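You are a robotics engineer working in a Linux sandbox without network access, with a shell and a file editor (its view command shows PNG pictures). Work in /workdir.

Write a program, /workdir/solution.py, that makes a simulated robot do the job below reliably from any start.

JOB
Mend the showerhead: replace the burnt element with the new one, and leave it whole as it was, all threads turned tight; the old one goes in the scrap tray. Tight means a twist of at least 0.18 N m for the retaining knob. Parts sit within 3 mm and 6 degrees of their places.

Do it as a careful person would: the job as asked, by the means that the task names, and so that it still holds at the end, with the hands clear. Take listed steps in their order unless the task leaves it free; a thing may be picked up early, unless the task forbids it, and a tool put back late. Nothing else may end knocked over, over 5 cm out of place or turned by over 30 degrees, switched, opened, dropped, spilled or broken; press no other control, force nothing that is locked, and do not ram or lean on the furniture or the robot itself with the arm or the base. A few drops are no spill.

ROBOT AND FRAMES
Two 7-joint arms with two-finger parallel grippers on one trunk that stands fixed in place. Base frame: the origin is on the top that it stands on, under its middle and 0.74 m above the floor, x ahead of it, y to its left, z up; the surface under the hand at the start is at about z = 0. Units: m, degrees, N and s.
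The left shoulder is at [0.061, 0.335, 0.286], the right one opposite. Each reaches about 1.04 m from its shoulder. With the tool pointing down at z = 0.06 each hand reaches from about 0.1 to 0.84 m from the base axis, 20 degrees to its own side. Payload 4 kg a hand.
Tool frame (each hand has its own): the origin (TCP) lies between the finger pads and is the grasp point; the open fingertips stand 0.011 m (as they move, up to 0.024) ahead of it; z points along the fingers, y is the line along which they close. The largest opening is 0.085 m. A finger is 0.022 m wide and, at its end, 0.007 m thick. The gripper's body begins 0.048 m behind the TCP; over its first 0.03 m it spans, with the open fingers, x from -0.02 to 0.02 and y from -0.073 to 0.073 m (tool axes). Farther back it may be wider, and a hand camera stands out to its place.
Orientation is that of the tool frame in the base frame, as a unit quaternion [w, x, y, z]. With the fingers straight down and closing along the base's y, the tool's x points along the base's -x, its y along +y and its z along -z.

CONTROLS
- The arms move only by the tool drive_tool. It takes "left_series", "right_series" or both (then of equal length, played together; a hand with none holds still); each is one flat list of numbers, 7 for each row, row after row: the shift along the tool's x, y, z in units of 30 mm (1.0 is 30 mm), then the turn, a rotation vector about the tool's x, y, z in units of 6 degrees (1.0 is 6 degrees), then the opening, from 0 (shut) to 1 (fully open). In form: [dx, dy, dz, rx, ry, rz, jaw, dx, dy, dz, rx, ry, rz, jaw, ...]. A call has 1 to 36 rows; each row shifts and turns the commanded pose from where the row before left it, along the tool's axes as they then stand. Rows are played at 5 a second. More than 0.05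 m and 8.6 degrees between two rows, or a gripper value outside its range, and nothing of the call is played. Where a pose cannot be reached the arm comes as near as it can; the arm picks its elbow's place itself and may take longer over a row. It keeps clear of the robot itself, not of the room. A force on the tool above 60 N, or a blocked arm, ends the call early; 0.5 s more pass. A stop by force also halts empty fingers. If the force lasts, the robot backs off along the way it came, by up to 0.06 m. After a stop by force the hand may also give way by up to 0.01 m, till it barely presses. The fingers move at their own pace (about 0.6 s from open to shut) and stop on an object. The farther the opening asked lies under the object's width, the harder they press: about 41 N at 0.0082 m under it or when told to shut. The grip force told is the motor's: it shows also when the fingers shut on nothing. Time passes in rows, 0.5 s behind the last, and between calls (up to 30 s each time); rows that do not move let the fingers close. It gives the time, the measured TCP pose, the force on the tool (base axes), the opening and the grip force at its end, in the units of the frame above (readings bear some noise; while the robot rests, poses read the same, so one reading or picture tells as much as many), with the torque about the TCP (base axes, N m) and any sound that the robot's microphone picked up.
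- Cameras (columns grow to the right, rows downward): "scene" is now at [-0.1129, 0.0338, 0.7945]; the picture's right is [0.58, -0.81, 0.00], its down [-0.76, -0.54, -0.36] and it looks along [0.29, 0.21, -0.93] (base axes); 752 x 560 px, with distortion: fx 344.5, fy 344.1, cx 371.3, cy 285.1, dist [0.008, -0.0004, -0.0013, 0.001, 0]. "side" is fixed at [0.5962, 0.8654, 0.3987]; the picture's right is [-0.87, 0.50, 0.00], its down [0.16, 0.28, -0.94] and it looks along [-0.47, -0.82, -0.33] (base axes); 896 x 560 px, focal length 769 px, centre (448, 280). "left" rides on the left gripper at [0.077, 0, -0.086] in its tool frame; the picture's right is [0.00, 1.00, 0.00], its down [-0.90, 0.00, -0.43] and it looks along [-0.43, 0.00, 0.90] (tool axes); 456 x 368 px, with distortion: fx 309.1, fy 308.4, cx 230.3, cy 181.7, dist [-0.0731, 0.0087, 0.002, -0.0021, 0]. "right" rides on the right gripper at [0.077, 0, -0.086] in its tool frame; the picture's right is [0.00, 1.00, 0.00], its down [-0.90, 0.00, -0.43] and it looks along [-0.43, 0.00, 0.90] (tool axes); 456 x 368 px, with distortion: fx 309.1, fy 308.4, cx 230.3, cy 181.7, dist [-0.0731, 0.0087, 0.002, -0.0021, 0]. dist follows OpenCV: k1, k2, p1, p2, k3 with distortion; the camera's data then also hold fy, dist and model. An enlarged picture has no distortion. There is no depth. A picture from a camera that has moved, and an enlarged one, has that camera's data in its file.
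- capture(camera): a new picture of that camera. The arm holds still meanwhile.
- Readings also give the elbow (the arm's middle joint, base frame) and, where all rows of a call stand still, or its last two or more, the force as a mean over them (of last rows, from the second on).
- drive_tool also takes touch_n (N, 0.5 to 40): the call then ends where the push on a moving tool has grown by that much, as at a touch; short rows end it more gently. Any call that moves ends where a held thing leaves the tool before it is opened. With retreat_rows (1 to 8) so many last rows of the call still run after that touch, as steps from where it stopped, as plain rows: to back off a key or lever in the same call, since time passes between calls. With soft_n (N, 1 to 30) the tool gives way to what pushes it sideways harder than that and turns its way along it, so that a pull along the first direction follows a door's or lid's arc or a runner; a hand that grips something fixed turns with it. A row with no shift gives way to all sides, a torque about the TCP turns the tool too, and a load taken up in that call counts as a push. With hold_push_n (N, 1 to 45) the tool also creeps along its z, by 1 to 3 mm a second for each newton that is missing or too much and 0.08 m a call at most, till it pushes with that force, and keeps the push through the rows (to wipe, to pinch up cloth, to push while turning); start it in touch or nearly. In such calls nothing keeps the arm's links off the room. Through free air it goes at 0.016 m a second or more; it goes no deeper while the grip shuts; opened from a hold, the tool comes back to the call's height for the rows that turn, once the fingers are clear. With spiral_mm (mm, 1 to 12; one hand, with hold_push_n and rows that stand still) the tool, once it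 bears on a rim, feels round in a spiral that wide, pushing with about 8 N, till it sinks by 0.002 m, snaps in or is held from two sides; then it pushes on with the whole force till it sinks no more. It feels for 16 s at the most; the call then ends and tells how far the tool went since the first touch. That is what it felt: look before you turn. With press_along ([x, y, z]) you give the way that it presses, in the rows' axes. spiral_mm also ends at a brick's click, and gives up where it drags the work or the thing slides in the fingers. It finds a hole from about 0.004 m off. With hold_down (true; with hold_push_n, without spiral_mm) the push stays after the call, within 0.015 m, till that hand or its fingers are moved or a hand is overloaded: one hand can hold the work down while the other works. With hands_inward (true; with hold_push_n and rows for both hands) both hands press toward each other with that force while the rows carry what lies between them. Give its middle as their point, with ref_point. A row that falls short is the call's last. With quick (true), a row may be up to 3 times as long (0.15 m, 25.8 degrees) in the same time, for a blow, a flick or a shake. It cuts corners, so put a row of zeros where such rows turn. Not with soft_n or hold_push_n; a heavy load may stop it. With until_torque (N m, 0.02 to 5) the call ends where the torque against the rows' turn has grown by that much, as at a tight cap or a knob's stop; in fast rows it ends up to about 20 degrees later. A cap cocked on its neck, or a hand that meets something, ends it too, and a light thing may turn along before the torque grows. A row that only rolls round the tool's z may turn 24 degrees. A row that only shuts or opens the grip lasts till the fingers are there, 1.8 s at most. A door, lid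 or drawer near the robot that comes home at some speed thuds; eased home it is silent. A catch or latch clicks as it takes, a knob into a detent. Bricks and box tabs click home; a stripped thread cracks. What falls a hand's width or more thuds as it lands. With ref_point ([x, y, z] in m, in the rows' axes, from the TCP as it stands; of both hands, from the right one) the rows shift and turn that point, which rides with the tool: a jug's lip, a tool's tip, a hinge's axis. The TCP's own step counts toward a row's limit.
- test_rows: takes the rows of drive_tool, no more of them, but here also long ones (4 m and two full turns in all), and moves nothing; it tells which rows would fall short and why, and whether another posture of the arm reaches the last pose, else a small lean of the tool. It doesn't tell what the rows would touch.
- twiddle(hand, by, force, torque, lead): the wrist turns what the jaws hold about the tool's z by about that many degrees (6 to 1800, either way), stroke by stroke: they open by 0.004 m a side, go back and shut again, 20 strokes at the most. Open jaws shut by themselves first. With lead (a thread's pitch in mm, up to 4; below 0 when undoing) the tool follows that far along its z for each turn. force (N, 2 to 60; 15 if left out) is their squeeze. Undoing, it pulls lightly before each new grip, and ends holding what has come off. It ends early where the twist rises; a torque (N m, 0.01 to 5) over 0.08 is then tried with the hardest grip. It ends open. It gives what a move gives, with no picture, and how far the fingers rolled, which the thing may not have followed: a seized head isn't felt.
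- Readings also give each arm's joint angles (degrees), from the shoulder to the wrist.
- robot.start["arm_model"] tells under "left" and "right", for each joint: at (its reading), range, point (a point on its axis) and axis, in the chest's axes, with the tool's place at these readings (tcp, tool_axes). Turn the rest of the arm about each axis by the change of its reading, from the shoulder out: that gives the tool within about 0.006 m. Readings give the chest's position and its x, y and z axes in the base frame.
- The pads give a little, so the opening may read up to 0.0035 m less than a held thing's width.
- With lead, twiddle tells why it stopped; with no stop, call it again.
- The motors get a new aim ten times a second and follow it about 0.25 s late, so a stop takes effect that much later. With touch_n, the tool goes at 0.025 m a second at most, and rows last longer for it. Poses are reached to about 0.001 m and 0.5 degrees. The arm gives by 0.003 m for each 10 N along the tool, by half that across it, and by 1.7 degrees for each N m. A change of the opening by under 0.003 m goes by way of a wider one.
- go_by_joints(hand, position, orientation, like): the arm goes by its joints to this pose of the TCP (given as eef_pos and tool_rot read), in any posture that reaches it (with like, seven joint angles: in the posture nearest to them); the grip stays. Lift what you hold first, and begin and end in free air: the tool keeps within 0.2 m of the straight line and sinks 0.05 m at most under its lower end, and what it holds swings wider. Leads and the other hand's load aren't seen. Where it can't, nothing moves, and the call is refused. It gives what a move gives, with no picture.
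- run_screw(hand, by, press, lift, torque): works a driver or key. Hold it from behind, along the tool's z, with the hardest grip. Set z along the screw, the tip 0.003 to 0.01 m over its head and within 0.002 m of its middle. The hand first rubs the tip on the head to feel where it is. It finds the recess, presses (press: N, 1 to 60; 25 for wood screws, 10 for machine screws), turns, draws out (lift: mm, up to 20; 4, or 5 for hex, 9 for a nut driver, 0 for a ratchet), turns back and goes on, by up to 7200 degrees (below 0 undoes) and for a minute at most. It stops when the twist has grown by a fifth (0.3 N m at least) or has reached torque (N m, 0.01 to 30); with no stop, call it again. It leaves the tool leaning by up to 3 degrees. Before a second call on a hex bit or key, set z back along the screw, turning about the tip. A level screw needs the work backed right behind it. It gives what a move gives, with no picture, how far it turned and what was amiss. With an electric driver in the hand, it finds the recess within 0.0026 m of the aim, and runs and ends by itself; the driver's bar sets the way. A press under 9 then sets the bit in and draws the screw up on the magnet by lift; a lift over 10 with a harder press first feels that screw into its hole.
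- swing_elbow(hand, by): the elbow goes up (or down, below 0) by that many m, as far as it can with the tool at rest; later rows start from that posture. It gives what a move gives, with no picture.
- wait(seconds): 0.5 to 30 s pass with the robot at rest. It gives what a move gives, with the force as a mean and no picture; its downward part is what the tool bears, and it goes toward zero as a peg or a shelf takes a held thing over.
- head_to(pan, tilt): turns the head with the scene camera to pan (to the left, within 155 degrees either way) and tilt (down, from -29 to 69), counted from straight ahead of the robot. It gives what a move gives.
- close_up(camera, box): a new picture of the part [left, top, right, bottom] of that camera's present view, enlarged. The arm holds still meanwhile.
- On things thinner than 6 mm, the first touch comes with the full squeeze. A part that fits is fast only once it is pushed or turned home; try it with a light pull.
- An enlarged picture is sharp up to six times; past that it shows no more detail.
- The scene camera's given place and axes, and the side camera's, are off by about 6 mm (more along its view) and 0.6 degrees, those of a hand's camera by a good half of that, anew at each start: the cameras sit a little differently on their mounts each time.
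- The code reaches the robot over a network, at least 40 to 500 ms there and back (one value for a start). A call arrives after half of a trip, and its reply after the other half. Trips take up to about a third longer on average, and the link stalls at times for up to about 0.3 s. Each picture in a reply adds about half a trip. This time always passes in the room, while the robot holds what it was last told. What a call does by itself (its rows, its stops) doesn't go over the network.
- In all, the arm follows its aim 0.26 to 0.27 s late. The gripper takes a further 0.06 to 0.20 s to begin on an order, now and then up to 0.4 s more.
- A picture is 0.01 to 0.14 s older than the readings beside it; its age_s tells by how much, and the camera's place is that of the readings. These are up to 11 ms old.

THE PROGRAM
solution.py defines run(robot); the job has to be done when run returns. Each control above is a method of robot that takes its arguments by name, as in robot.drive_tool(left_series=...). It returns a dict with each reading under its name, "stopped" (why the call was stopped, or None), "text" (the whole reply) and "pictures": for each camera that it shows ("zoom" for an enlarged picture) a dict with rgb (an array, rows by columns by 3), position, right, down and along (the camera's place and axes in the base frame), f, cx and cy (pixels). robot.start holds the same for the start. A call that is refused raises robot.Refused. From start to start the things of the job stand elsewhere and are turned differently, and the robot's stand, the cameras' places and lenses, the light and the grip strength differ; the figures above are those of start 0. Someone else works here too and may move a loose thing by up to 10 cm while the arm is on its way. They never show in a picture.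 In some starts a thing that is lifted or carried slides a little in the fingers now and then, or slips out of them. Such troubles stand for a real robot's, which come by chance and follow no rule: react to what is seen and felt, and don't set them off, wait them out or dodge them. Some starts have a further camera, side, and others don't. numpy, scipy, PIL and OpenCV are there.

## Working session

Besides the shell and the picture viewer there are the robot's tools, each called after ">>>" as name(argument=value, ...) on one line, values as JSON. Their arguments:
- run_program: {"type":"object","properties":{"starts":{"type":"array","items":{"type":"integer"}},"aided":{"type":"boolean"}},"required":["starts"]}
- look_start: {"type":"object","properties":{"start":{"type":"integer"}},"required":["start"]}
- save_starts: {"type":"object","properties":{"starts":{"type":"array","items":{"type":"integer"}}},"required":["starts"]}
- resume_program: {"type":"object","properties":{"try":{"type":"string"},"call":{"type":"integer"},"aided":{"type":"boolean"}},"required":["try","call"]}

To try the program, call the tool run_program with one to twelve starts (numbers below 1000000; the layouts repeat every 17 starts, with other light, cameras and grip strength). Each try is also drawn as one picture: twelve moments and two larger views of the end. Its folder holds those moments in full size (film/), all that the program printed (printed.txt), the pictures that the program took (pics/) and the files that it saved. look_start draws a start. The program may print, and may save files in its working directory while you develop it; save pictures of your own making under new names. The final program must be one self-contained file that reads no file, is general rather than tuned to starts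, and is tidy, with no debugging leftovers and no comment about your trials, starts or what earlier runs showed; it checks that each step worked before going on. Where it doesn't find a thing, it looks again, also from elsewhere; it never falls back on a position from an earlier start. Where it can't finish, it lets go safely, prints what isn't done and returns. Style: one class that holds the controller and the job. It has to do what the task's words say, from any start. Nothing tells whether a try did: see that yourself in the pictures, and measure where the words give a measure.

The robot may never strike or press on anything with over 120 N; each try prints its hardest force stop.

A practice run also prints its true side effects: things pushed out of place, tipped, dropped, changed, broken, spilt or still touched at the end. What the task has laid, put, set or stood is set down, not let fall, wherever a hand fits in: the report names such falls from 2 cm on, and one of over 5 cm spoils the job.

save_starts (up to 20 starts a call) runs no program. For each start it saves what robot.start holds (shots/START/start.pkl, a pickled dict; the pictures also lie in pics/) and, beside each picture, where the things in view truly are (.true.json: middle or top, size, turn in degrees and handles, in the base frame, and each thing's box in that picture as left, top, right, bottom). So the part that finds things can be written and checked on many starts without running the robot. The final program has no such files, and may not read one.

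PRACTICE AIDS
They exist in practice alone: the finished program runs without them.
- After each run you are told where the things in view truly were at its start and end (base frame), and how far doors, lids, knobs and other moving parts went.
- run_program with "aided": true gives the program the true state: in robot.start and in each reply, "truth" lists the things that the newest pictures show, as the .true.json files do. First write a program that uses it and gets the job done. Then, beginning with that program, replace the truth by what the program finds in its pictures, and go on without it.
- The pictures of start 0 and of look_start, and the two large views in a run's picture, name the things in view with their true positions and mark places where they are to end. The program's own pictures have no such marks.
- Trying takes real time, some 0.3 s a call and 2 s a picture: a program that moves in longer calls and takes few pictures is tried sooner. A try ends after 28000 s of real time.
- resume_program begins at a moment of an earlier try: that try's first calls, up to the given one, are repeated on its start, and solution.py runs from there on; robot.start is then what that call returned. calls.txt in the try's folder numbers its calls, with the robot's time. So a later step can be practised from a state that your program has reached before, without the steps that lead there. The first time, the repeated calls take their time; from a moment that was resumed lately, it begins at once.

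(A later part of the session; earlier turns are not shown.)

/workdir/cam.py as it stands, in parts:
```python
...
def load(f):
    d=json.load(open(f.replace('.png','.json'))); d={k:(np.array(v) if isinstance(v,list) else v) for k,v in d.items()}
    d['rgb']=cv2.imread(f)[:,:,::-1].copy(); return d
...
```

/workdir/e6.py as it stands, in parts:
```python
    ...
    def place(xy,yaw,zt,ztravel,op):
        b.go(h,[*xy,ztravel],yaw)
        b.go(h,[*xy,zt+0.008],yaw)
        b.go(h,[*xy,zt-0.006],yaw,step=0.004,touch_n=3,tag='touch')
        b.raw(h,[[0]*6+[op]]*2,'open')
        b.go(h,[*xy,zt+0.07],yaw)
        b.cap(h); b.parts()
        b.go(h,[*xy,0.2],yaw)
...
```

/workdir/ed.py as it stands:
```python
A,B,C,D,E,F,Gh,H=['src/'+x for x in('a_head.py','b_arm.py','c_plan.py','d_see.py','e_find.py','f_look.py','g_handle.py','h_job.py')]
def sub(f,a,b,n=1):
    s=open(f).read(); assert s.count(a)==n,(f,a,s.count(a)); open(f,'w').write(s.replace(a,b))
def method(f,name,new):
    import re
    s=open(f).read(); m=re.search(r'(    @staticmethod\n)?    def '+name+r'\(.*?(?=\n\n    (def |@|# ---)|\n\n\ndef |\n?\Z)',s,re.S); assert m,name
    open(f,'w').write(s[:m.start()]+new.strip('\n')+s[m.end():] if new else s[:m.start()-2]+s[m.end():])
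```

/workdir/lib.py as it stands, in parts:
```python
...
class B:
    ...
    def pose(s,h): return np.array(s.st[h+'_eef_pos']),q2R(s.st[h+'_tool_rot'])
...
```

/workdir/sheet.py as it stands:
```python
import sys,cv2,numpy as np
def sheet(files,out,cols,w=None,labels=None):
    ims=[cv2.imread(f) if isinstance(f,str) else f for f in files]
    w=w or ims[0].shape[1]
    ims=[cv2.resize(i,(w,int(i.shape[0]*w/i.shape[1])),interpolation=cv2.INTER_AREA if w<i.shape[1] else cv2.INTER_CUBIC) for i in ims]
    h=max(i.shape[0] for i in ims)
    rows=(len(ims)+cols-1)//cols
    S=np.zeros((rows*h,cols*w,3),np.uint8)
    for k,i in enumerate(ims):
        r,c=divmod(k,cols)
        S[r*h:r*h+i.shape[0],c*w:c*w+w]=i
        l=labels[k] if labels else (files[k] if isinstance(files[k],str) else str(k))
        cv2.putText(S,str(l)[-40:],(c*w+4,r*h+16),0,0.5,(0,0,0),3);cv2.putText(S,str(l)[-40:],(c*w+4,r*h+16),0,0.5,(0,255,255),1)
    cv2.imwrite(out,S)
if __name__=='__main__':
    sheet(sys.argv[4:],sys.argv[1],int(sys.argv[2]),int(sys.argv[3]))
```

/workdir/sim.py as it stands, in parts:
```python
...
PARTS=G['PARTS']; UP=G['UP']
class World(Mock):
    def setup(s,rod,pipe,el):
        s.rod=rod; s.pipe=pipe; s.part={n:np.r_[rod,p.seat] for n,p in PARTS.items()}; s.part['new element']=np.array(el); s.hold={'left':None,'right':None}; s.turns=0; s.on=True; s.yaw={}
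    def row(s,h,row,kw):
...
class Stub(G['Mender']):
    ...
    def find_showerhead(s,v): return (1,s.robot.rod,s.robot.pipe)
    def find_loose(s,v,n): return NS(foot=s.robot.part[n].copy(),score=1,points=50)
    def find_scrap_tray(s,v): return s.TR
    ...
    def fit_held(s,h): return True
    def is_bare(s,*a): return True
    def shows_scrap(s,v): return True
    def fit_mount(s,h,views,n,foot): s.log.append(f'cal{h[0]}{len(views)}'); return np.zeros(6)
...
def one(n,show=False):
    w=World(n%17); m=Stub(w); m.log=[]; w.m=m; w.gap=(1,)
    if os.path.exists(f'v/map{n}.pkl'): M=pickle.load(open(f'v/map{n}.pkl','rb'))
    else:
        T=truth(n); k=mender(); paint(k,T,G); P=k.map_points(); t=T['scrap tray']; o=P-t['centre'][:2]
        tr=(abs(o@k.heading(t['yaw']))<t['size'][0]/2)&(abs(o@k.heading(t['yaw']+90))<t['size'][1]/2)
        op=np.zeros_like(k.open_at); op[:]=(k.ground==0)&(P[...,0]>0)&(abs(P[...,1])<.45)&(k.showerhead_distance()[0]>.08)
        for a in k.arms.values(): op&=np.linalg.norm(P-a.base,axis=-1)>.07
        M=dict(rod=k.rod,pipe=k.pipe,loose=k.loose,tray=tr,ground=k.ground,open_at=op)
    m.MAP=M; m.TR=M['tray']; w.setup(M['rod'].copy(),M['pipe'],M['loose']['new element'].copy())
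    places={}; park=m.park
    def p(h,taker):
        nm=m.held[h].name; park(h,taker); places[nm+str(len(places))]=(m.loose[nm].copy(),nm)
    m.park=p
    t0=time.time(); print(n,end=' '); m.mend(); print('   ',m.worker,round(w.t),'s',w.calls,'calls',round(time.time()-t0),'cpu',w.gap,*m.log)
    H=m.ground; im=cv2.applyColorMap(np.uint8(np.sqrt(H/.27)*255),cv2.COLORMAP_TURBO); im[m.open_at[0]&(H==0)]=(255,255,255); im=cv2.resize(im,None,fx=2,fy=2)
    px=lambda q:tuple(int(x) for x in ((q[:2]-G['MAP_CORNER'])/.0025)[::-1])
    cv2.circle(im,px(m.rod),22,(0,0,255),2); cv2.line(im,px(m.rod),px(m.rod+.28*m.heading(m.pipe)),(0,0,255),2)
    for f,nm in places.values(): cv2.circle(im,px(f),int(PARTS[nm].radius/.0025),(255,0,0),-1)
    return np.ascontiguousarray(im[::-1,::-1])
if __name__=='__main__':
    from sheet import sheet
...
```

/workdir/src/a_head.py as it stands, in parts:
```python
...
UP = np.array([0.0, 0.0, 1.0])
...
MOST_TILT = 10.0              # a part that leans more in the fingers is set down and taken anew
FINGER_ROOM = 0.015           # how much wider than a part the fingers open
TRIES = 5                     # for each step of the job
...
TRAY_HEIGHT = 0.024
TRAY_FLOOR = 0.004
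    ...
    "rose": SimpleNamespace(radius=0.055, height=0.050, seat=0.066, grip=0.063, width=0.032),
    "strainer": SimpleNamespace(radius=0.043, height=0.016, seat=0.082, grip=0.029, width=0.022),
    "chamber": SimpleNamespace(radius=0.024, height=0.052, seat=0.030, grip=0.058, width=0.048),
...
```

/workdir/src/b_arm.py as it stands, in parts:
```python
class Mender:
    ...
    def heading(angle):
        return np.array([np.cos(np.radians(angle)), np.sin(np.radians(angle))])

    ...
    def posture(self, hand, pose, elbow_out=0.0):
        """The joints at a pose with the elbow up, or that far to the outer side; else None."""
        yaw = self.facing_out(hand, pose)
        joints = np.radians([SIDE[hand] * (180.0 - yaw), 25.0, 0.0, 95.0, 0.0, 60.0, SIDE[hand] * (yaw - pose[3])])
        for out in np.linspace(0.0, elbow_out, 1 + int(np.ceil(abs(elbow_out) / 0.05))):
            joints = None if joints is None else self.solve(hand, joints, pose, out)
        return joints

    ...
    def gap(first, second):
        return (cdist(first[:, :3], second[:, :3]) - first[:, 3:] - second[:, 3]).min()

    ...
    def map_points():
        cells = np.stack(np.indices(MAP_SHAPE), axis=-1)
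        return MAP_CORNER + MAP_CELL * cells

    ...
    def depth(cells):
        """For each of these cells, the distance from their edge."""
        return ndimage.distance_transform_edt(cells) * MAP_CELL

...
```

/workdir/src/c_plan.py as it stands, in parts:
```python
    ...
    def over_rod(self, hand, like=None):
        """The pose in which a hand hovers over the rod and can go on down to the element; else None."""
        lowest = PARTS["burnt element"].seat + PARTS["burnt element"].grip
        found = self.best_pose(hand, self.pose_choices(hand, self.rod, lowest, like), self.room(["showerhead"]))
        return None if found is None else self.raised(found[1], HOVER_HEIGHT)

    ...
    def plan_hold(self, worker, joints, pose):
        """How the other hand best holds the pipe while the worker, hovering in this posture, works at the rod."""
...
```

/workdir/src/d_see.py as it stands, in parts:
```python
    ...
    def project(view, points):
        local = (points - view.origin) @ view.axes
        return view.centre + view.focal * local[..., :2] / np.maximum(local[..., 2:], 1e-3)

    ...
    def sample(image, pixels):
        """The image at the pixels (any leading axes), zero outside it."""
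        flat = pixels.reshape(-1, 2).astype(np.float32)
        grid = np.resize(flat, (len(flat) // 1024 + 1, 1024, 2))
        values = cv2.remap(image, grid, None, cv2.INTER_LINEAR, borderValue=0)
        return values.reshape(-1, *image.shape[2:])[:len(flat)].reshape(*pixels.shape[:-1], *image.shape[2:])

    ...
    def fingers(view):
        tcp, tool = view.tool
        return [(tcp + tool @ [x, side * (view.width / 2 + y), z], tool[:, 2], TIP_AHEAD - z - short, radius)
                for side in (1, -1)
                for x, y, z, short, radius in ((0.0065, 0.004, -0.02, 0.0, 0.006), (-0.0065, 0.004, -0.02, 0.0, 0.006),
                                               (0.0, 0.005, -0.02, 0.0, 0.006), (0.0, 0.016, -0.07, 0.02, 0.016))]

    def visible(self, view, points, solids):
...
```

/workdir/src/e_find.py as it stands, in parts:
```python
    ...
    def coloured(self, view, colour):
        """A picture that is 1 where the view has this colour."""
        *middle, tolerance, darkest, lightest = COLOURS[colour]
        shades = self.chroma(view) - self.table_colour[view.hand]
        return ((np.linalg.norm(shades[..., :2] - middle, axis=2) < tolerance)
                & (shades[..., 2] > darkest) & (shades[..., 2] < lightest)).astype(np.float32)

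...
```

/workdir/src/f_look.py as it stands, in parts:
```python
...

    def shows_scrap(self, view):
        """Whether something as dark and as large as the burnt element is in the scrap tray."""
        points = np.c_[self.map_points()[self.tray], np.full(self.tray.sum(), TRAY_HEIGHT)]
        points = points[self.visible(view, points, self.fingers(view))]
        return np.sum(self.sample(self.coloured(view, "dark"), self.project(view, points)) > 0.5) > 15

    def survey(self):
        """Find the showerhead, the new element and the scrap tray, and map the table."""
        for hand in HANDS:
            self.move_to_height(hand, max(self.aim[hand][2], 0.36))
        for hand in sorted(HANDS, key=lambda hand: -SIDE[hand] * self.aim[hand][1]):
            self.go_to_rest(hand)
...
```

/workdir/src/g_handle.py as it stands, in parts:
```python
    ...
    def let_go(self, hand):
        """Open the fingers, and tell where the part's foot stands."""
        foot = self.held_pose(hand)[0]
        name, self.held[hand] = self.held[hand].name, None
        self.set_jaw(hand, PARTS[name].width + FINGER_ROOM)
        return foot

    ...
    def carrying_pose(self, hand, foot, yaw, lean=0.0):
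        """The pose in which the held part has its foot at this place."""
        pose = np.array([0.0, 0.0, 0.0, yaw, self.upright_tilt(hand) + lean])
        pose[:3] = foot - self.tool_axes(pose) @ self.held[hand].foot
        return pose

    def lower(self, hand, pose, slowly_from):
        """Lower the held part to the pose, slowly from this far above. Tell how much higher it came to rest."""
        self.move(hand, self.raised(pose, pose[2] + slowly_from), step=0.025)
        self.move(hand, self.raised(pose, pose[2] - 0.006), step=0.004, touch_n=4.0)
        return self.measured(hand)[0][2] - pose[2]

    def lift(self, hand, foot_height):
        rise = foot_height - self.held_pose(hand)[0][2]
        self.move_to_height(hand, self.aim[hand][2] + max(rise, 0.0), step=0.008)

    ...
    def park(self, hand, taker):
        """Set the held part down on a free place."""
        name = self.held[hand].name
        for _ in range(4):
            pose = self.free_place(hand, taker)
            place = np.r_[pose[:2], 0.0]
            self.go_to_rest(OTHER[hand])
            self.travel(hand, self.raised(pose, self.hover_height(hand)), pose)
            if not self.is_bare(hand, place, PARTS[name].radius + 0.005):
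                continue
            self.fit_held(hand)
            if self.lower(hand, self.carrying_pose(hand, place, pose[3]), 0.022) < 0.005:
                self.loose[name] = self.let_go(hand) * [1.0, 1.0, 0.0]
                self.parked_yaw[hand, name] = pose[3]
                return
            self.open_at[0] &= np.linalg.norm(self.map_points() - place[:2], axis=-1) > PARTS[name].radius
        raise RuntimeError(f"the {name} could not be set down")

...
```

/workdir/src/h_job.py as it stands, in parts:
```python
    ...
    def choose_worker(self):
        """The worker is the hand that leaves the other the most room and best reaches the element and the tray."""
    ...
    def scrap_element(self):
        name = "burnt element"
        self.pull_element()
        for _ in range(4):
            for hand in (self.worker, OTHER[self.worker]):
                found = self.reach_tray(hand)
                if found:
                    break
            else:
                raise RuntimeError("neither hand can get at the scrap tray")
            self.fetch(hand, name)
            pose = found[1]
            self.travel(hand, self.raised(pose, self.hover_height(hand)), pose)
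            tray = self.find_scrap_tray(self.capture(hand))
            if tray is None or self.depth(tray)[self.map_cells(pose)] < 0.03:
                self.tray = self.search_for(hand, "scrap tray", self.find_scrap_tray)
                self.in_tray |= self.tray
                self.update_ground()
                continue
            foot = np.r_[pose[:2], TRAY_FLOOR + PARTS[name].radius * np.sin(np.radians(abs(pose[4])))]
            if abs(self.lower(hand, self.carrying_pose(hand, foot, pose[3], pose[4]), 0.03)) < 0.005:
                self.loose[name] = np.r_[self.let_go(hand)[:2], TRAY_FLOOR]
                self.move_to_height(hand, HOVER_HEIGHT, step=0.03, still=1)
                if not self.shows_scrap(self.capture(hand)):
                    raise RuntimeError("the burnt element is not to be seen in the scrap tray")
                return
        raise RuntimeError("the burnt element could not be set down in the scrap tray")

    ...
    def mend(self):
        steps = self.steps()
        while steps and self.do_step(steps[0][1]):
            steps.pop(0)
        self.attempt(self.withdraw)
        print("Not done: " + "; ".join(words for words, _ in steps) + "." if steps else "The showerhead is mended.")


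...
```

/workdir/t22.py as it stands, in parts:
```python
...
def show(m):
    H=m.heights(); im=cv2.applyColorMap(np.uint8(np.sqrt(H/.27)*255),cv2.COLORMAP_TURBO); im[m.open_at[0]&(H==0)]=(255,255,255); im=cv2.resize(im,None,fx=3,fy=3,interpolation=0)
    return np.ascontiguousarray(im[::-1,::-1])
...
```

View /workdir/v/a.png

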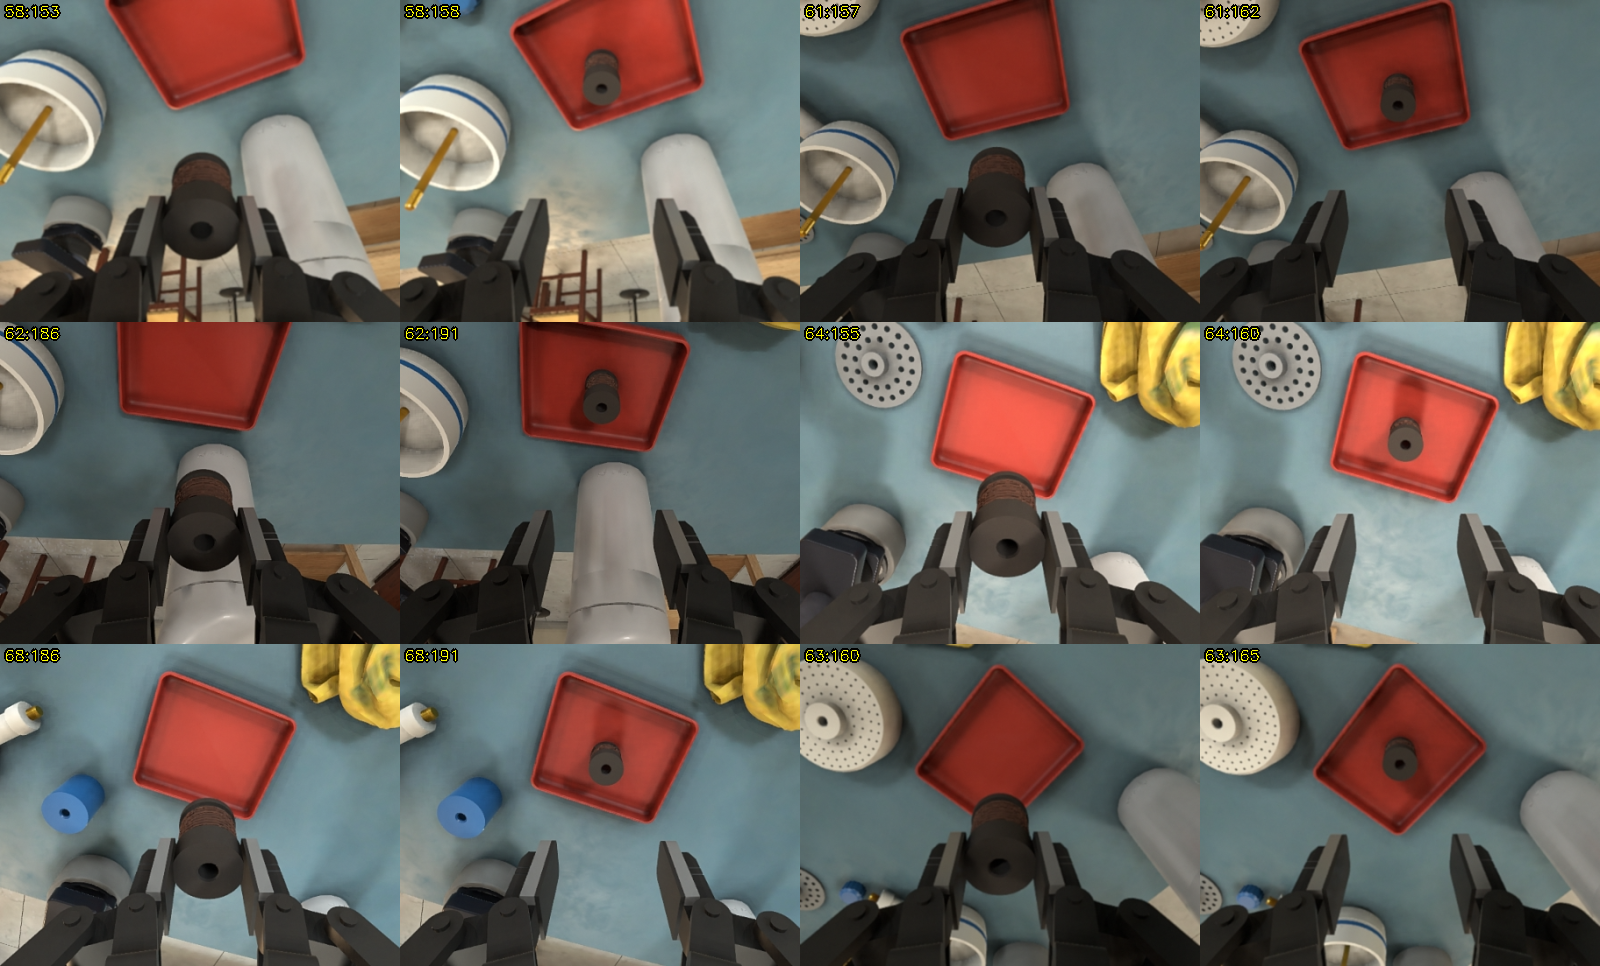

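```bash
cd /workdir && grep -c NOHELD runs/01[79]*/log.txt | grep -v ":0"; cat > p4.py <<'EOF'
from ed import *
method(F,'shows_scrap','''
    def shows_scrap(self, view):
        """Whether a picture shows the scrap tray with something in it as dark and as large as the burnt element."""
        tray = self.find_scrap_tray(view)
        if tray is None:
            return False
        inside = self.map_points()[self.depth(tray) > 0.008]
        points = np.c_[inside, np.full(len(inside), TRAY_HEIGHT)]
        points = points[self.visible(view, points, self.fingers(view))]
        return np.sum(self.sample(self.coloured(view, "dark"), self.project(view, points)) > 0.5) > 15
''')
sub(Gh,'''            if not self.is_bare(hand, place, PARTS[name].radius + 0.005):
                continue
            self.fit_held(hand)
            if self.lower(hand, self.carrying_pose(hand, place, pose[3]), 0.022) < 0.005:
                self.loose[name] = self.let_go(hand) * [1.0, 1.0, 0.0]
                self.parked_yaw''','''            if not self.is_bare(hand, place, PARTS[name].radius + 0.005):
                continue
            if self.set_down(hand, place, pose[3]):
                self.parked_yaw''')
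sub(Gh,'''    def lift(self, hand''','''    def set_down(self, hand, place, yaw, lean=0.0):
        """Stand the held part on a place. If it comes to rest too high, as on some other thing, keep it and tell False."""
        name = self.held[hand].name
        leeway = 0.005 if self.fit_held(hand) else MOST_SLIDE
        foot = place + PARTS[name].radius * np.sin(np.radians(abs(lean))) * UP
        if self.lower(hand, self.carrying_pose(hand, foot, yaw, lean), 0.025) > leeway:
            return False
        self.loose[name] = np.r_[self.let_go(hand)[:2], place[2]]
        return True

    def lift(self, hand''')
sub(H,'''            foot = np.r_[pose[:2], TRAY_FLOOR + PARTS[name].radius * np.sin(np.radians(abs(pose[4])))]
            if abs(self.lower(hand, self.carrying_pose(hand, foot, pose[3], pose[4]), 0.03)) < 0.005:
                self.loose[name] = np.r_[self.let_go(hand)[:2], TRAY_FLOOR]
''','''            if self.set_down(hand, np.r_[pose[:2], TRAY_FLOOR], *pose[3:]):
''')
sub(A,'''FINGER_ROOM = ''','''MOST_SLIDE = 0.015            # how far a part can slide down in the fingers and still be held
FINGER_ROOM = ''')
EOF
python p4.py
cat > sim2.py <<'EOF'
# dev: whole flow on the mock with one thing moved at random before a step
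from sim import *
import io,contextlib
from scipy import ndimage
def free(m,w,name,p,pipe=None):
    P=m.map_points(); H=m.MAP['ground']; solid=(H>0.0)&~m.in_tray if name=='new element' and False else H>0
    for n,f in w.part.items():
        if n!=name and np.linalg.norm(f[:2]-w.rod)>.01 and f[2]<.01: solid=solid|(np.linalg.norm(P-f[:2],axis=-1)<PARTS[n].radius)
    for a in m.arms.values(): solid=solid|(np.linalg.norm(P-a.base,axis=-1)<.055)
    solid=solid|(np.linalg.norm(P,axis=-1)<.06)|(P[...,0]<-.01)
    def body(rod,pipe):
        o=P-rod; al=np.clip(o@m.heading(pipe),0,.127)
        return (np.linalg.norm(o,axis=-1)<.06)|(np.linalg.norm(o-al[...,None]*m.heading(pipe),axis=-1)<.02)
    if name=='body': return not (solid&body(p,pipe)).any()
    solid=solid|body(w.rod,w.pipe)
    return not (solid&(np.linalg.norm(P-p,axis=-1)<PARTS[name].radius+.005)).any()
def trial(seed,kind):
    rng=np.random.default_rng(seed); n=int(rng.integers(17,41))
    w=World(n%17); m=Stub(w); m.log=[]; w.m=m; w.gap=(1,); M=pickle.load(open(f'v/map{n}.pkl','rb'))
    m.MAP=M; m.TR=M['tray']; w.setup(M['rod'].copy(),M['pipe'],M['loose']['new element'].copy())
    if kind=='body': step,name=int(rng.choice([1,2,3,4,5,5,6,8,10])),'body'
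    else: step=int(rng.integers(6,11)); name=['new element','chamber','strainer','rose','knob'][step-6]
    do=m.do_step; count=[0]; info=['']
    def do_step(a):
        if count[0]==step:
            if m.worker is None: m.choose_worker()
            for _ in range(200):
                d=rng.uniform(.04,.1)*m.heading(rng.uniform(0,360)); pipe=w.pipe+rng.uniform(-15,15)
                if name=='body' and free(m,w,name,w.rod+d,pipe):
                    for f in w.part.values():
                        if np.linalg.norm(f[:2]-w.rod)<.005: f[:2]+=d
                    w.rod=w.rod+d; w.pipe=pipe; info[0]=f'{w.rod.round(3)} {pipe:.0f}'; break
                if name!='body' and free(m,w,name,w.part[name][:2]+d): w.part[name][:2]+=d; w.part[name][2]=0; info[0]=f'{w.part[name].round(3)}'; break
        count[0]+=1; return do(a)
    m.do_step=do_step; out=io.StringIO()
    try:
        with contextlib.redirect_stdout(out): m.mend()
    except Exception as e: out.write('CRASH '+repr(e)+'\n')
    L=out.getvalue().strip().split('\n'); print(seed,'map',n,name,'step',step,info[0],m.worker,round(w.t),w.gap[0],'OK' if 'mended' in L[-1] else 'FAIL',*sorted(set(L[:-1])),L[-1][:50] if 'mended' not in L[-1] else '',flush=True)
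    return m,w
if __name__=='__main__':
    for s in sys.argv[2:]: trial(int(s),sys.argv[1])
EOF
export OMP_NUM_THREADS=1 OPENBLAS_NUM_THREADS=1; (timeout 560 python sim2.py body $(seq 0 40) > s1.txt 2>&1 &) ; timeout 560 python sim2.py part $(seq 100 140) > s2.txt 2>&1; cat s1.txt s2.txt
```

```text
runs/017_start23/log.txt:1
0 map 37 body step 5 [0.227 0.111] 1 right 536 0.0272 OK 
1 map 28 body step 5 [ 0.134 -0.144] 5 right 265 0.0272 FAIL Trouble: the right hand can not get at the showerhead. Not done: move the burnt element to the scrap tray
2 map 37 body step 3 [0.166 0.139] 20 right 529 0.0368 OK 
3 map 36 body step 1 [ 0.187 -0.093] 34 right 542 0.029 OK 
4 map 34 body step 10 [0.2   0.181] -59 right 637 0.0017 OK 
5 map 33 body step 8 [0.083 0.181] -15 right 568 0.0054 OK 
6 map 27 body step 5 [ 0.148 -0.023] 18 None 260 0.0384 FAIL Trouble: the hands have no room to work at the showerhead together. Not done: move the burnt element to the scrap tray
7 map 39 body step 5 [0.155 0.128] -38 right 604 0.0034 OK 
8 map 34 body step 3 [0.178 0.231] -48 None 303 0.0017 FAIL Trouble: the hands have no room to work at the showerhead together. Not done: move the burnt element to the scrap tray
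9 map 27 body step 8 [ 0.144 -0.102] 30 right 534 0.0374 OK 
10 map 35 body step 10 [ 0.27  -0.119] 20 right 539 0.0259 OK 
11 map 20 body step 2 [0.117 0.056] 1 right 534 0.0106 OK 
12 map 31 body step 3 [0.233 0.022] -25 right 552 0.0272 OK 
13 map 38 body step 8 [ 0.327 -0.05 ] 34 right 587 0.0167 OK Trouble: the hands have no room to work at the showerhead together. 
14 map 20 body step 8 [0.155 0.039] 26 right 532 0.0323 OK 
15 map 39 body step 6 [0.056 0.186] -8 right 622 0.0034 OK 
16 map 29 body step 5 [ 0.232 -0.05 ] -1 left 541 0.033 OK 
17 map 34 body step 8 [0.083 0.174] -51 right 651 0.0017 OK 
18 map 38 body step 4 [ 0.259 -0.016] 13 left 556 0.0163 OK 
19 map 31 body step 4 [ 0.184 -0.007] -27 right 446 0.0274 FAIL Trouble: the fingers missed the knob. Not done: screw the knob tight.
20 map 38 body step 3 [ 0.323 -0.05 ] 26 right 612 0.0164 OK Trouble: the hands have no room to work at the showerhead together. 
21 map 24 body step 8 [ 0.251 -0.129] 51 right 539 0.0376 OK 
22 map 35 body step 4 [ 0.289 -0.045] 35 right 549 0.0164 OK 
23 map 17 body step 6 [0.175 0.251] -58 right 405 0.0025 FAIL Trouble: the right hand can not get at the showerhead. Not done: put on the new element; put on the chamb
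24 map 26 body step 3 [0.091 0.167] 9 right 547 0.0121 OK 
25 map 29 body step 2 [ 0.185 -0.048] -0 left 539 0.0327 OK 
26 map 37 body step 5 [0.222 0.119] 22 right 541 0.0272 OK 
27 map 17 body step 6 [0.163 0.235] -51 None 508 0.0025 FAIL Trouble: the hands have no room to work at the showerhead together. Not done: screw the knob tight.
28 map 32 body step 8 [0.118 0.133] 28 right 547 0.028 OK 
29 map 39 body step 1 [0.162 0.176] -26 right 603 0.0108 OK 
30 map 19 body step 3 [ 0.282 -0.085] 37 right 552 0.0164 OK 
100 map 35 knob step 10 [ 0.277 -0.151  0.   ] right 378 0.0259 FAIL CRASH TypeError("Stub.find_loose() got an unexpect
101 map 24 knob step 10 [ 0.343 -0.29   0.   ] right 382 0.0376 FAIL CRASH TypeError("Stub.find_loose() got an unexpect
102 map 27 new element step 6 [0.14  0.227 0.   ] right 293 0.0374 FAIL CRASH TypeError("Stub.find_loose() got an unexpect
103 map 30 chamber step 7 [0.237 0.064 0.   ] right 333 0.0241 FAIL CRASH TypeError("Stub.find_loose() got an unexpect
104 map 33 knob step 10 [0.312 0.115 0.   ] right 391 0.0054 FAIL CRASH TypeError("Stub.find_loose() got an unexpect
105 map 23 rose step 9 [ 0.372 -0.054  0.   ] left 385 0.02 FAIL CRASH TypeError("Stub.find_loose() got an unexpect
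106 map 30 knob step 10 [0.32  0.025 0.   ] right 393 0.0241 FAIL CRASH TypeError("Stub.find_loose() got an unexpect
107 map 19 rose step 9 [ 0.4   -0.117  0.   ] right 361 0.0313 FAIL CRASH TypeError("Stub.find_loose() got an unexpect
108 map 17 knob step 10 [0.308 0.323 0.   ] right 466 0.0025 FAIL CRASH TypeError("Stub.find_loose() got an unexpect
109 map 30 strainer step 8 [0.343 0.198 0.   ] right 354 0.0241 FAIL CRASH TypeError("Stub.find_loose() got an unexpect
110 map 31 knob step 10 [ 0.244 -0.128  0.   ] right 397 0.0274 FAIL CRASH TypeError("Stub.find_loose() got an unexpect
111 map 28 new element step 6 [0.108 0.079 0.   ] right 305 0.0272 FAIL CRASH TypeError("Stub.find_loose() got an unexpect
112 map 21 new element step 6 [0.232 0.247 0.   ] right 310 0.0165 FAIL CRASH TypeError("Stub.find_loose() got an unexpect
113 map 23 new element step 6 [0.103 0.248 0.   ] left 305 0.0223 FAIL CRASH TypeError("Stub.find_loose() got an unexpect
114 map 20 rose step 9 [ 0.43  -0.013  0.   ] right 355 0.0323 FAIL CRASH TypeError("Stub.find_loose() got an unexpect
115 map 32 rose step 9 [0.435 0.062 0.   ] right 371 0.028 FAIL CRASH TypeError("Stub.find_loose() got an unexpect
116 map 22 new element step 6 [0.215 0.474 0.   ] right 310 0.0021 FAIL CRASH TypeError("Stub.find_loose() got an unexpect
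117 map 20 knob step 10 [0.332 0.072 0.   ] right 375 0.0323 FAIL CRASH TypeError("Stub.find_loose() got an unexpect
118 map 26 knob step 10 [0.168 0.075 0.   ] right 381 0.0152 FAIL CRASH TypeError("Stub.find_loose() got an unexpect
119 map 27 knob step 10 [0.127 0.065 0.   ] right 374 0.0374 FAIL CRASH TypeError("Stub.find_loose() got an unexpect
120 map 24 knob step 10 [ 0.33  -0.187  0.   ] right 382 0.0376 FAIL CRASH TypeError("Stub.find_loose() got an unexpect
121 map 23 rose step 9 [ 0.375 -0.188  0.   ] left 385 0.02 FAIL CRASH TypeError("Stub.find_loose() got an unexpect
122 map 37 knob step 10 [0.319 0.035 0.   ] right 375 0.0325 FAIL CRASH TypeError("Stub.find_loose() got an unexpect
123 map 17 rose step 9 [0.318 0.233 0.   ] right 445 0.0025 FAIL CRASH TypeError("Stub.find_loose() got an unexpect
124 map 38 rose step 9 [ 0.373 -0.254  0.   ] left 363 0.0272 FAIL CRASH TypeError("Stub.find_loose() got an unexpect
125 map 27 knob step 10 [0.111 0.124 0.   ] right 374 0.0374 FAIL CRASH TypeError("Stub.find_loose() got an unexpect
126 map 24 new element step 6 [0.289 0.175 0.   ] right 299 0.0376 FAIL CRASH TypeError("Stub.find_loose() got an unexpect
127 map 29 new element step 6 [0.173 0.031 0.   ] left 300 0.0306 FAIL CRASH TypeError("Stub.find_loose() got an unexpect
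128 map 34 rose step 9 [0.312 0.147 0.   ] right 443 0.0017 FAIL CRASH TypeError("Stub.find_loose() got an unexpect
129 map 30 chamber step 7 [0.158 0.074 0.   ] right 333 0.0241 FAIL CRASH TypeError("Stub.find_loose() got an unexpect
130 map 34 strainer step 8 [0.415 0.082 0.   ] right 423 0.0017 FAIL CRASH TypeError("Stub.find_loose() got an unexpect
131 map 28 rose step 9 [0.37  0.056 0.   ] right 367 0.0272 FAIL CRASH TypeError("Stub.find_loose() got an unexpect
132 map 37 new element step 6 [0.309 0.206 0.   ] right 293 0.0325 FAIL CRASH TypeError("Stub.find_loose() got an unexpect
133 map 29 knob step 10 [0.218 0.008 0.   ] left 383 0.0306 FAIL CRASH TypeError("Stub.find_loose() got an unexpect
134 map 35 knob step 10 [ 0.312 -0.281  0.   ] right 378 0.0259 FAIL CRASH TypeError("Stub.find_loose() got an unexpect
135 map 28 strainer step 8 [ 0.396 -0.206  0.   ] right 348 0.0272 FAIL CRASH TypeError("Stub.find_loose() got an unexpect
136 map 40 new element step 6 [0.11  0.225 0.   ] left 302 0.0257 FAIL CRASH TypeError("Stub.find_loose() got an unexpect
137 map 28 knob step 10 [ 0.259 -0.18   0.   ] right 387 0.0272 FAIL CRASH TypeError("Stub.find_loose() got an unexpect
138 map 32 strainer step 8 [0.304 0.034 0.   ] right 352 0.028 FAIL CRASH TypeError("Stub.find_loose() got an unexpect
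```

```bash
cd /workdir && sed -i 's/def find_loose(s,v,n): return NS(foot=s.robot.part\[n\]/def find_loose(s,v,name): return NS(foot=s.robot.part[name]/' sim.py && export OMP_NUM_THREADS=1 OPENBLAS_NUM_THREADS=1; (timeout 500 python sim2.py part $(seq 100 140) > s2.txt 2>&1 &) ; cat > t27.py <<'EOF'
from sim2 import *
from t22 import show
from sheet import sheet
ims=[];L=[]
for s in map(int,sys.argv[1:]):
    m,w=trial(s,'body'); print({k:v.round(3) for k,v in m.loose.items()},m.held,m.arms['left'].base)
    for h in ('left','right'):
        hv=m.over_rod(h); j=None if hv is None else m.posture(h,hv); print(h,hv,j is not None, j is not None and m.plan_hold(h,j,hv))
    ims.append(show(m)); L.append(s)
sheet(ims,'v/a.png',3,520,labels=L)
EOF
python t27.py 1 6 8 19 23 27
```

```text
1 map 28 body step 5 [ 0.134 -0.144] 5 right 265 0.0272 FAIL Trouble: the right hand can not get at the showerhead. Not done: move the burnt element to the scrap tray
{'new element': array([0.158, 0.081, 0.002]), 'knob': array([ 0.31 , -0.205,  0.   ]), 'rose': array([0.325, 0.06 , 0.   ]), 'strainer': array([ 0.375, -0.255,  0.   ]), 'chamber': array([ 0.235, -0.005,  0.   ])} {'left': None, 'right': None} [0.0599 0.33  ]
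left [  0.1343  -0.1441   0.2    118.9179   0.    ] True namespace(score=4.2604, holder='right', elbow_out=0.1, lean=36.0, wait_yaw=130.917916158168, stroke=(10.917916158168012, 250.917916158168))
right None False False
6 map 27 body step 5 [ 0.148 -0.023] 18 None 260 0.0384 FAIL Trouble: the hands have no room to work at the showerhead together. Not done: move the burnt element to the scrap tray
{'new element': array([0.203, 0.166, 0.002]), 'knob': array([0.165, 0.08 , 0.   ]), 'rose': array([ 0.375, -0.135,  0.   ]), 'strainer': array([0.095, 0.13 , 0.   ]), 'chamber': array([0.225, 0.05 , 0.   ])} {'left': None, 'right': None} [0.0601 0.3299]
left [  0.1482  -0.0233   0.2    124.0102   0.    ] True None
right [  0.1482  -0.0233   0.2    233.9688   0.    ] True None
8 map 34 body step 3 [0.178 0.231] -48 None 303 0.0017 FAIL Trouble: the hands have no room to work at the showerhead together. Not done: move the burnt element to the scrap tray
{'new element': array([0.267, 0.437, 0.002]), 'knob': array([0.265, 0.22 , 0.   ]), 'rose': array([0.35, 0.17, 0.  ]), 'strainer': array([0.145, 0.05 , 0.   ]), 'chamber': array([0.295, 0.28 , 0.   ])} {'left': None, 'right': None} [0.0601 0.33  ]
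left None False False
right [  0.1785   0.2307   0.2    193.0776   0.    ] True None
19 map 31 body step 4 [ 0.184 -0.007] -27 right 446 0.0274 FAIL Trouble: the fingers missed the knob. Not done: screw the knob tight.
{'knob': array([ 0.205, -0.09 ,  0.   ]), 'burnt element': array([ 0.19 , -0.23 ,  0.004])} {'left': None, 'right': None} [0.06   0.3302]
left [  0.1837  -0.0075   0.2    130.1143   0.    ] True namespace(score=4.400799999999999, holder='right', elbow_out=0.0, lean=36.0, wait_yaw=106.11428723080309, stroke=(-13.885712769196914, 226.1142872308031))
right [  0.1837  -0.0075   0.2    229.0095   0.    ] True namespace(score=4.2124, holder='left', elbow_out=0.1, lean=30.0, wait_yaw=301.00945673663136, stroke=(133.00945673663136, 373.00945673663136))
23 map 17 body step 6 [0.175 0.251] -58 right 405 0.0025 FAIL Trouble: the right hand can not get at the showerhead. Not done: put on the new element; put on the chamb
{'knob': array([0.25, 0.27, 0.  ]), 'rose': array([0.31, 0.19, 0.  ]), 'strainer': array([0.425, 0.095, 0.   ]), 'chamber': array([0.37, 0.28, 0.  ]), 'burnt element': array([ 0.23 , -0.07 ,  0.004]), 'new element': array([0.125, 0.085, 0.   ])} {'left': None, 'right': None} [0.0601 0.33  ]
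left None False False
right [  0.175    0.2511   0.2    193.8178   0.    ] True None
27 map 17 body step 6 [0.163 0.235] -51 None 508 0.0025 FAIL Trouble: the hands have no room to work at the showerhead together. Not done: screw the knob tight.
{'burnt element': array([ 0.23 , -0.07 ,  0.004]), 'knob': array([0.29 , 0.275, 0.   ])} {'left': None, 'right': None} [0.0601 0.33  ]
left None False False
right [  0.1633   0.235    0.2    179.6465   0.    ] True None
```

View /workdir/v/a.png

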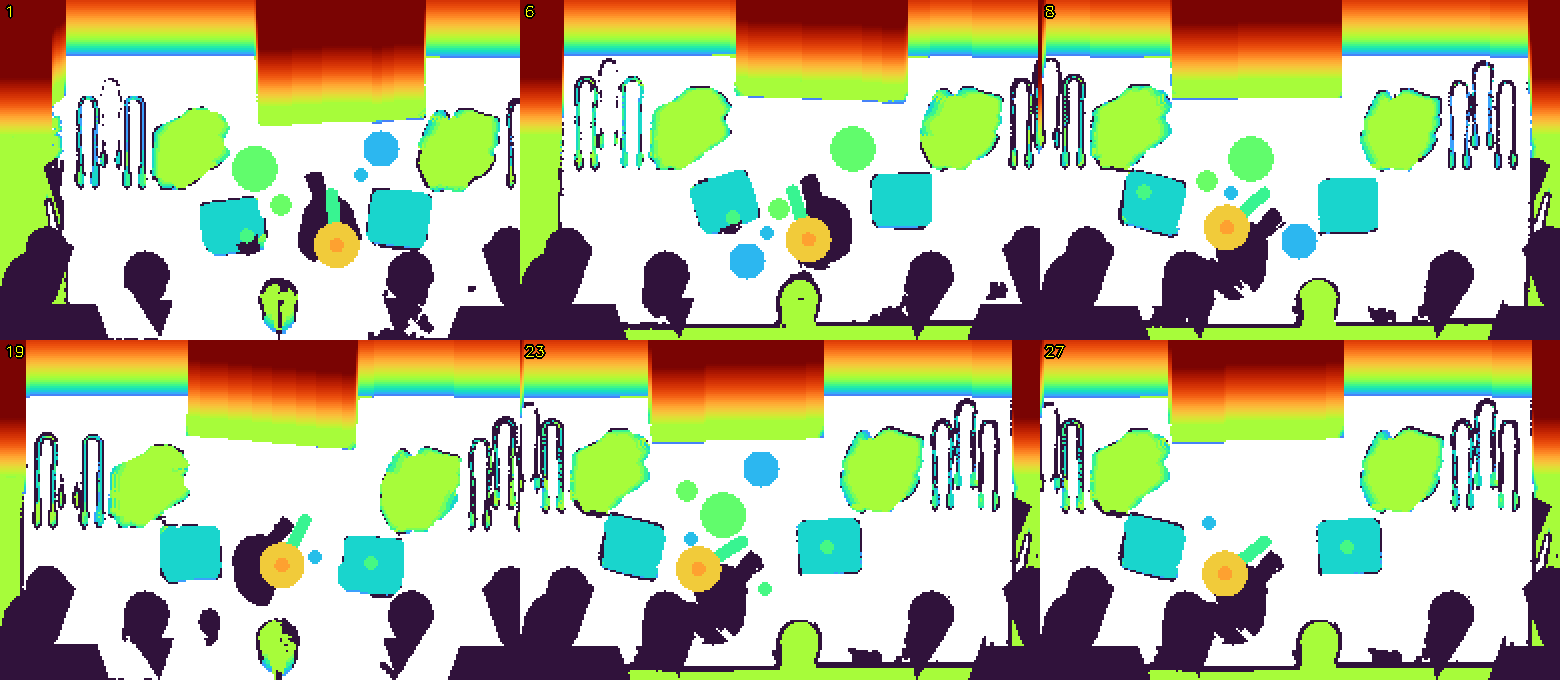

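```bash
cd /workdir && cat s2.txt; cat > t28.py <<'EOF'
from sim2 import *
def plans(m):
    out=[]
    for h in ('left','right'):
        hv=m.over_rod(h); j=None if hv is None else m.posture(h,hv); p=j is not None and m.plan_hold(h,j,hv)
        if p: out.append(f'{h[0]}{p.score:.1f}')
    return out
n=17
w=World(n%17); m=Stub(w); m.log=[]; w.m=m; M=pickle.load(open(f'v/map{n}.pkl','rb')); m.__dict__.update(M); print(m.rod,m.pipe)
for rod,pipe in (((.178,.231),-48),((.175,.251),-58),((.163,.235),-51),((.10,.15),-50),((.07,.2),-50),((.2,.25),-45)):
    m.rod=np.array(rod); m.pipe=pipe; t=time.time(); print(rod,pipe,plans(m),round(time.time()-t,1))
    for a in range(0,360,45):
        m.rod=np.array(rod)+.04*m.heading(a); print('   ',a,plans(m),end='')
    m.rod=np.array(rod)
    for d in (12,24): m.pipe=pipe+d; print('   turn',d,plans(m),end='')
    print()
EOF
OMP_NUM_THREADS=1 python t28.py
```

```text
100 map 35 knob step 10 [ 0.277 -0.151  0.   ] right 437 0.0259 FAIL Trouble: the fingers missed the knob. Not done: screw the knob tight.
101 map 24 knob step 10 [ 0.343 -0.29   0.   ] right 544 0.0376 OK 
102 map 27 new element step 6 [0.14  0.227 0.   ] right 549 0.0328 OK 
103 map 30 chamber step 7 [0.237 0.064 0.   ] right 551 0.0241 OK 
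104 map 33 knob step 10 [0.312 0.115 0.   ] right 552 0.0054 OK 
105 map 23 rose step 9 [ 0.372 -0.054  0.   ] left 565 0.02 OK 
[0.1208 0.1944] -46.15917881119863
(0.178, 0.231) -48 [] 0.9
    0 ['r2.2']    45 []    90 []    135 []    180 []    225 ['r2.3']    270 ['r2.7']    315 ['r2.9']   turn 12 ['r2.1']   turn 24 ['r2.6']
(0.175, 0.251) -58 [] 0.8
    0 []    45 []    90 []    135 []    180 []    225 []    270 []    315 []   turn 12 []   turn 24 []
(0.163, 0.235) -51 [] 0.6
    0 []    45 []    90 []    135 []    180 []    225 ['r1.6']    270 ['r2.5']    315 ['r2.5']   turn 12 []   turn 24 ['r2.0']
(0.1, 0.15) -50 ['r3.9'] 0.9
    0 ['r3.9']    45 ['r2.6']    90 ['r2.1']    135 ['r2.5']    180 ['r3.9']    225 ['r4.1']    270 ['r4.2']    315 ['r4.1']   turn 12 ['r4.0']   turn 24 ['r4.1']
(0.07, 0.2) -50 [] 0.1
    0 ['r1.8']    45 []    90 []    135 []    180 []    225 ['r3.0']    270 ['r3.0']    315 ['r2.7']   turn 12 []   turn 24 []
(0.2, 0.25) -45 [] 0.9
    0 []    45 []    90 []    135 []    180 []    225 ['r2.0']    270 ['r2.9']    315 ['r2.7']   turn 12 ['r2.2']   turn 24 ['r2.7']
```

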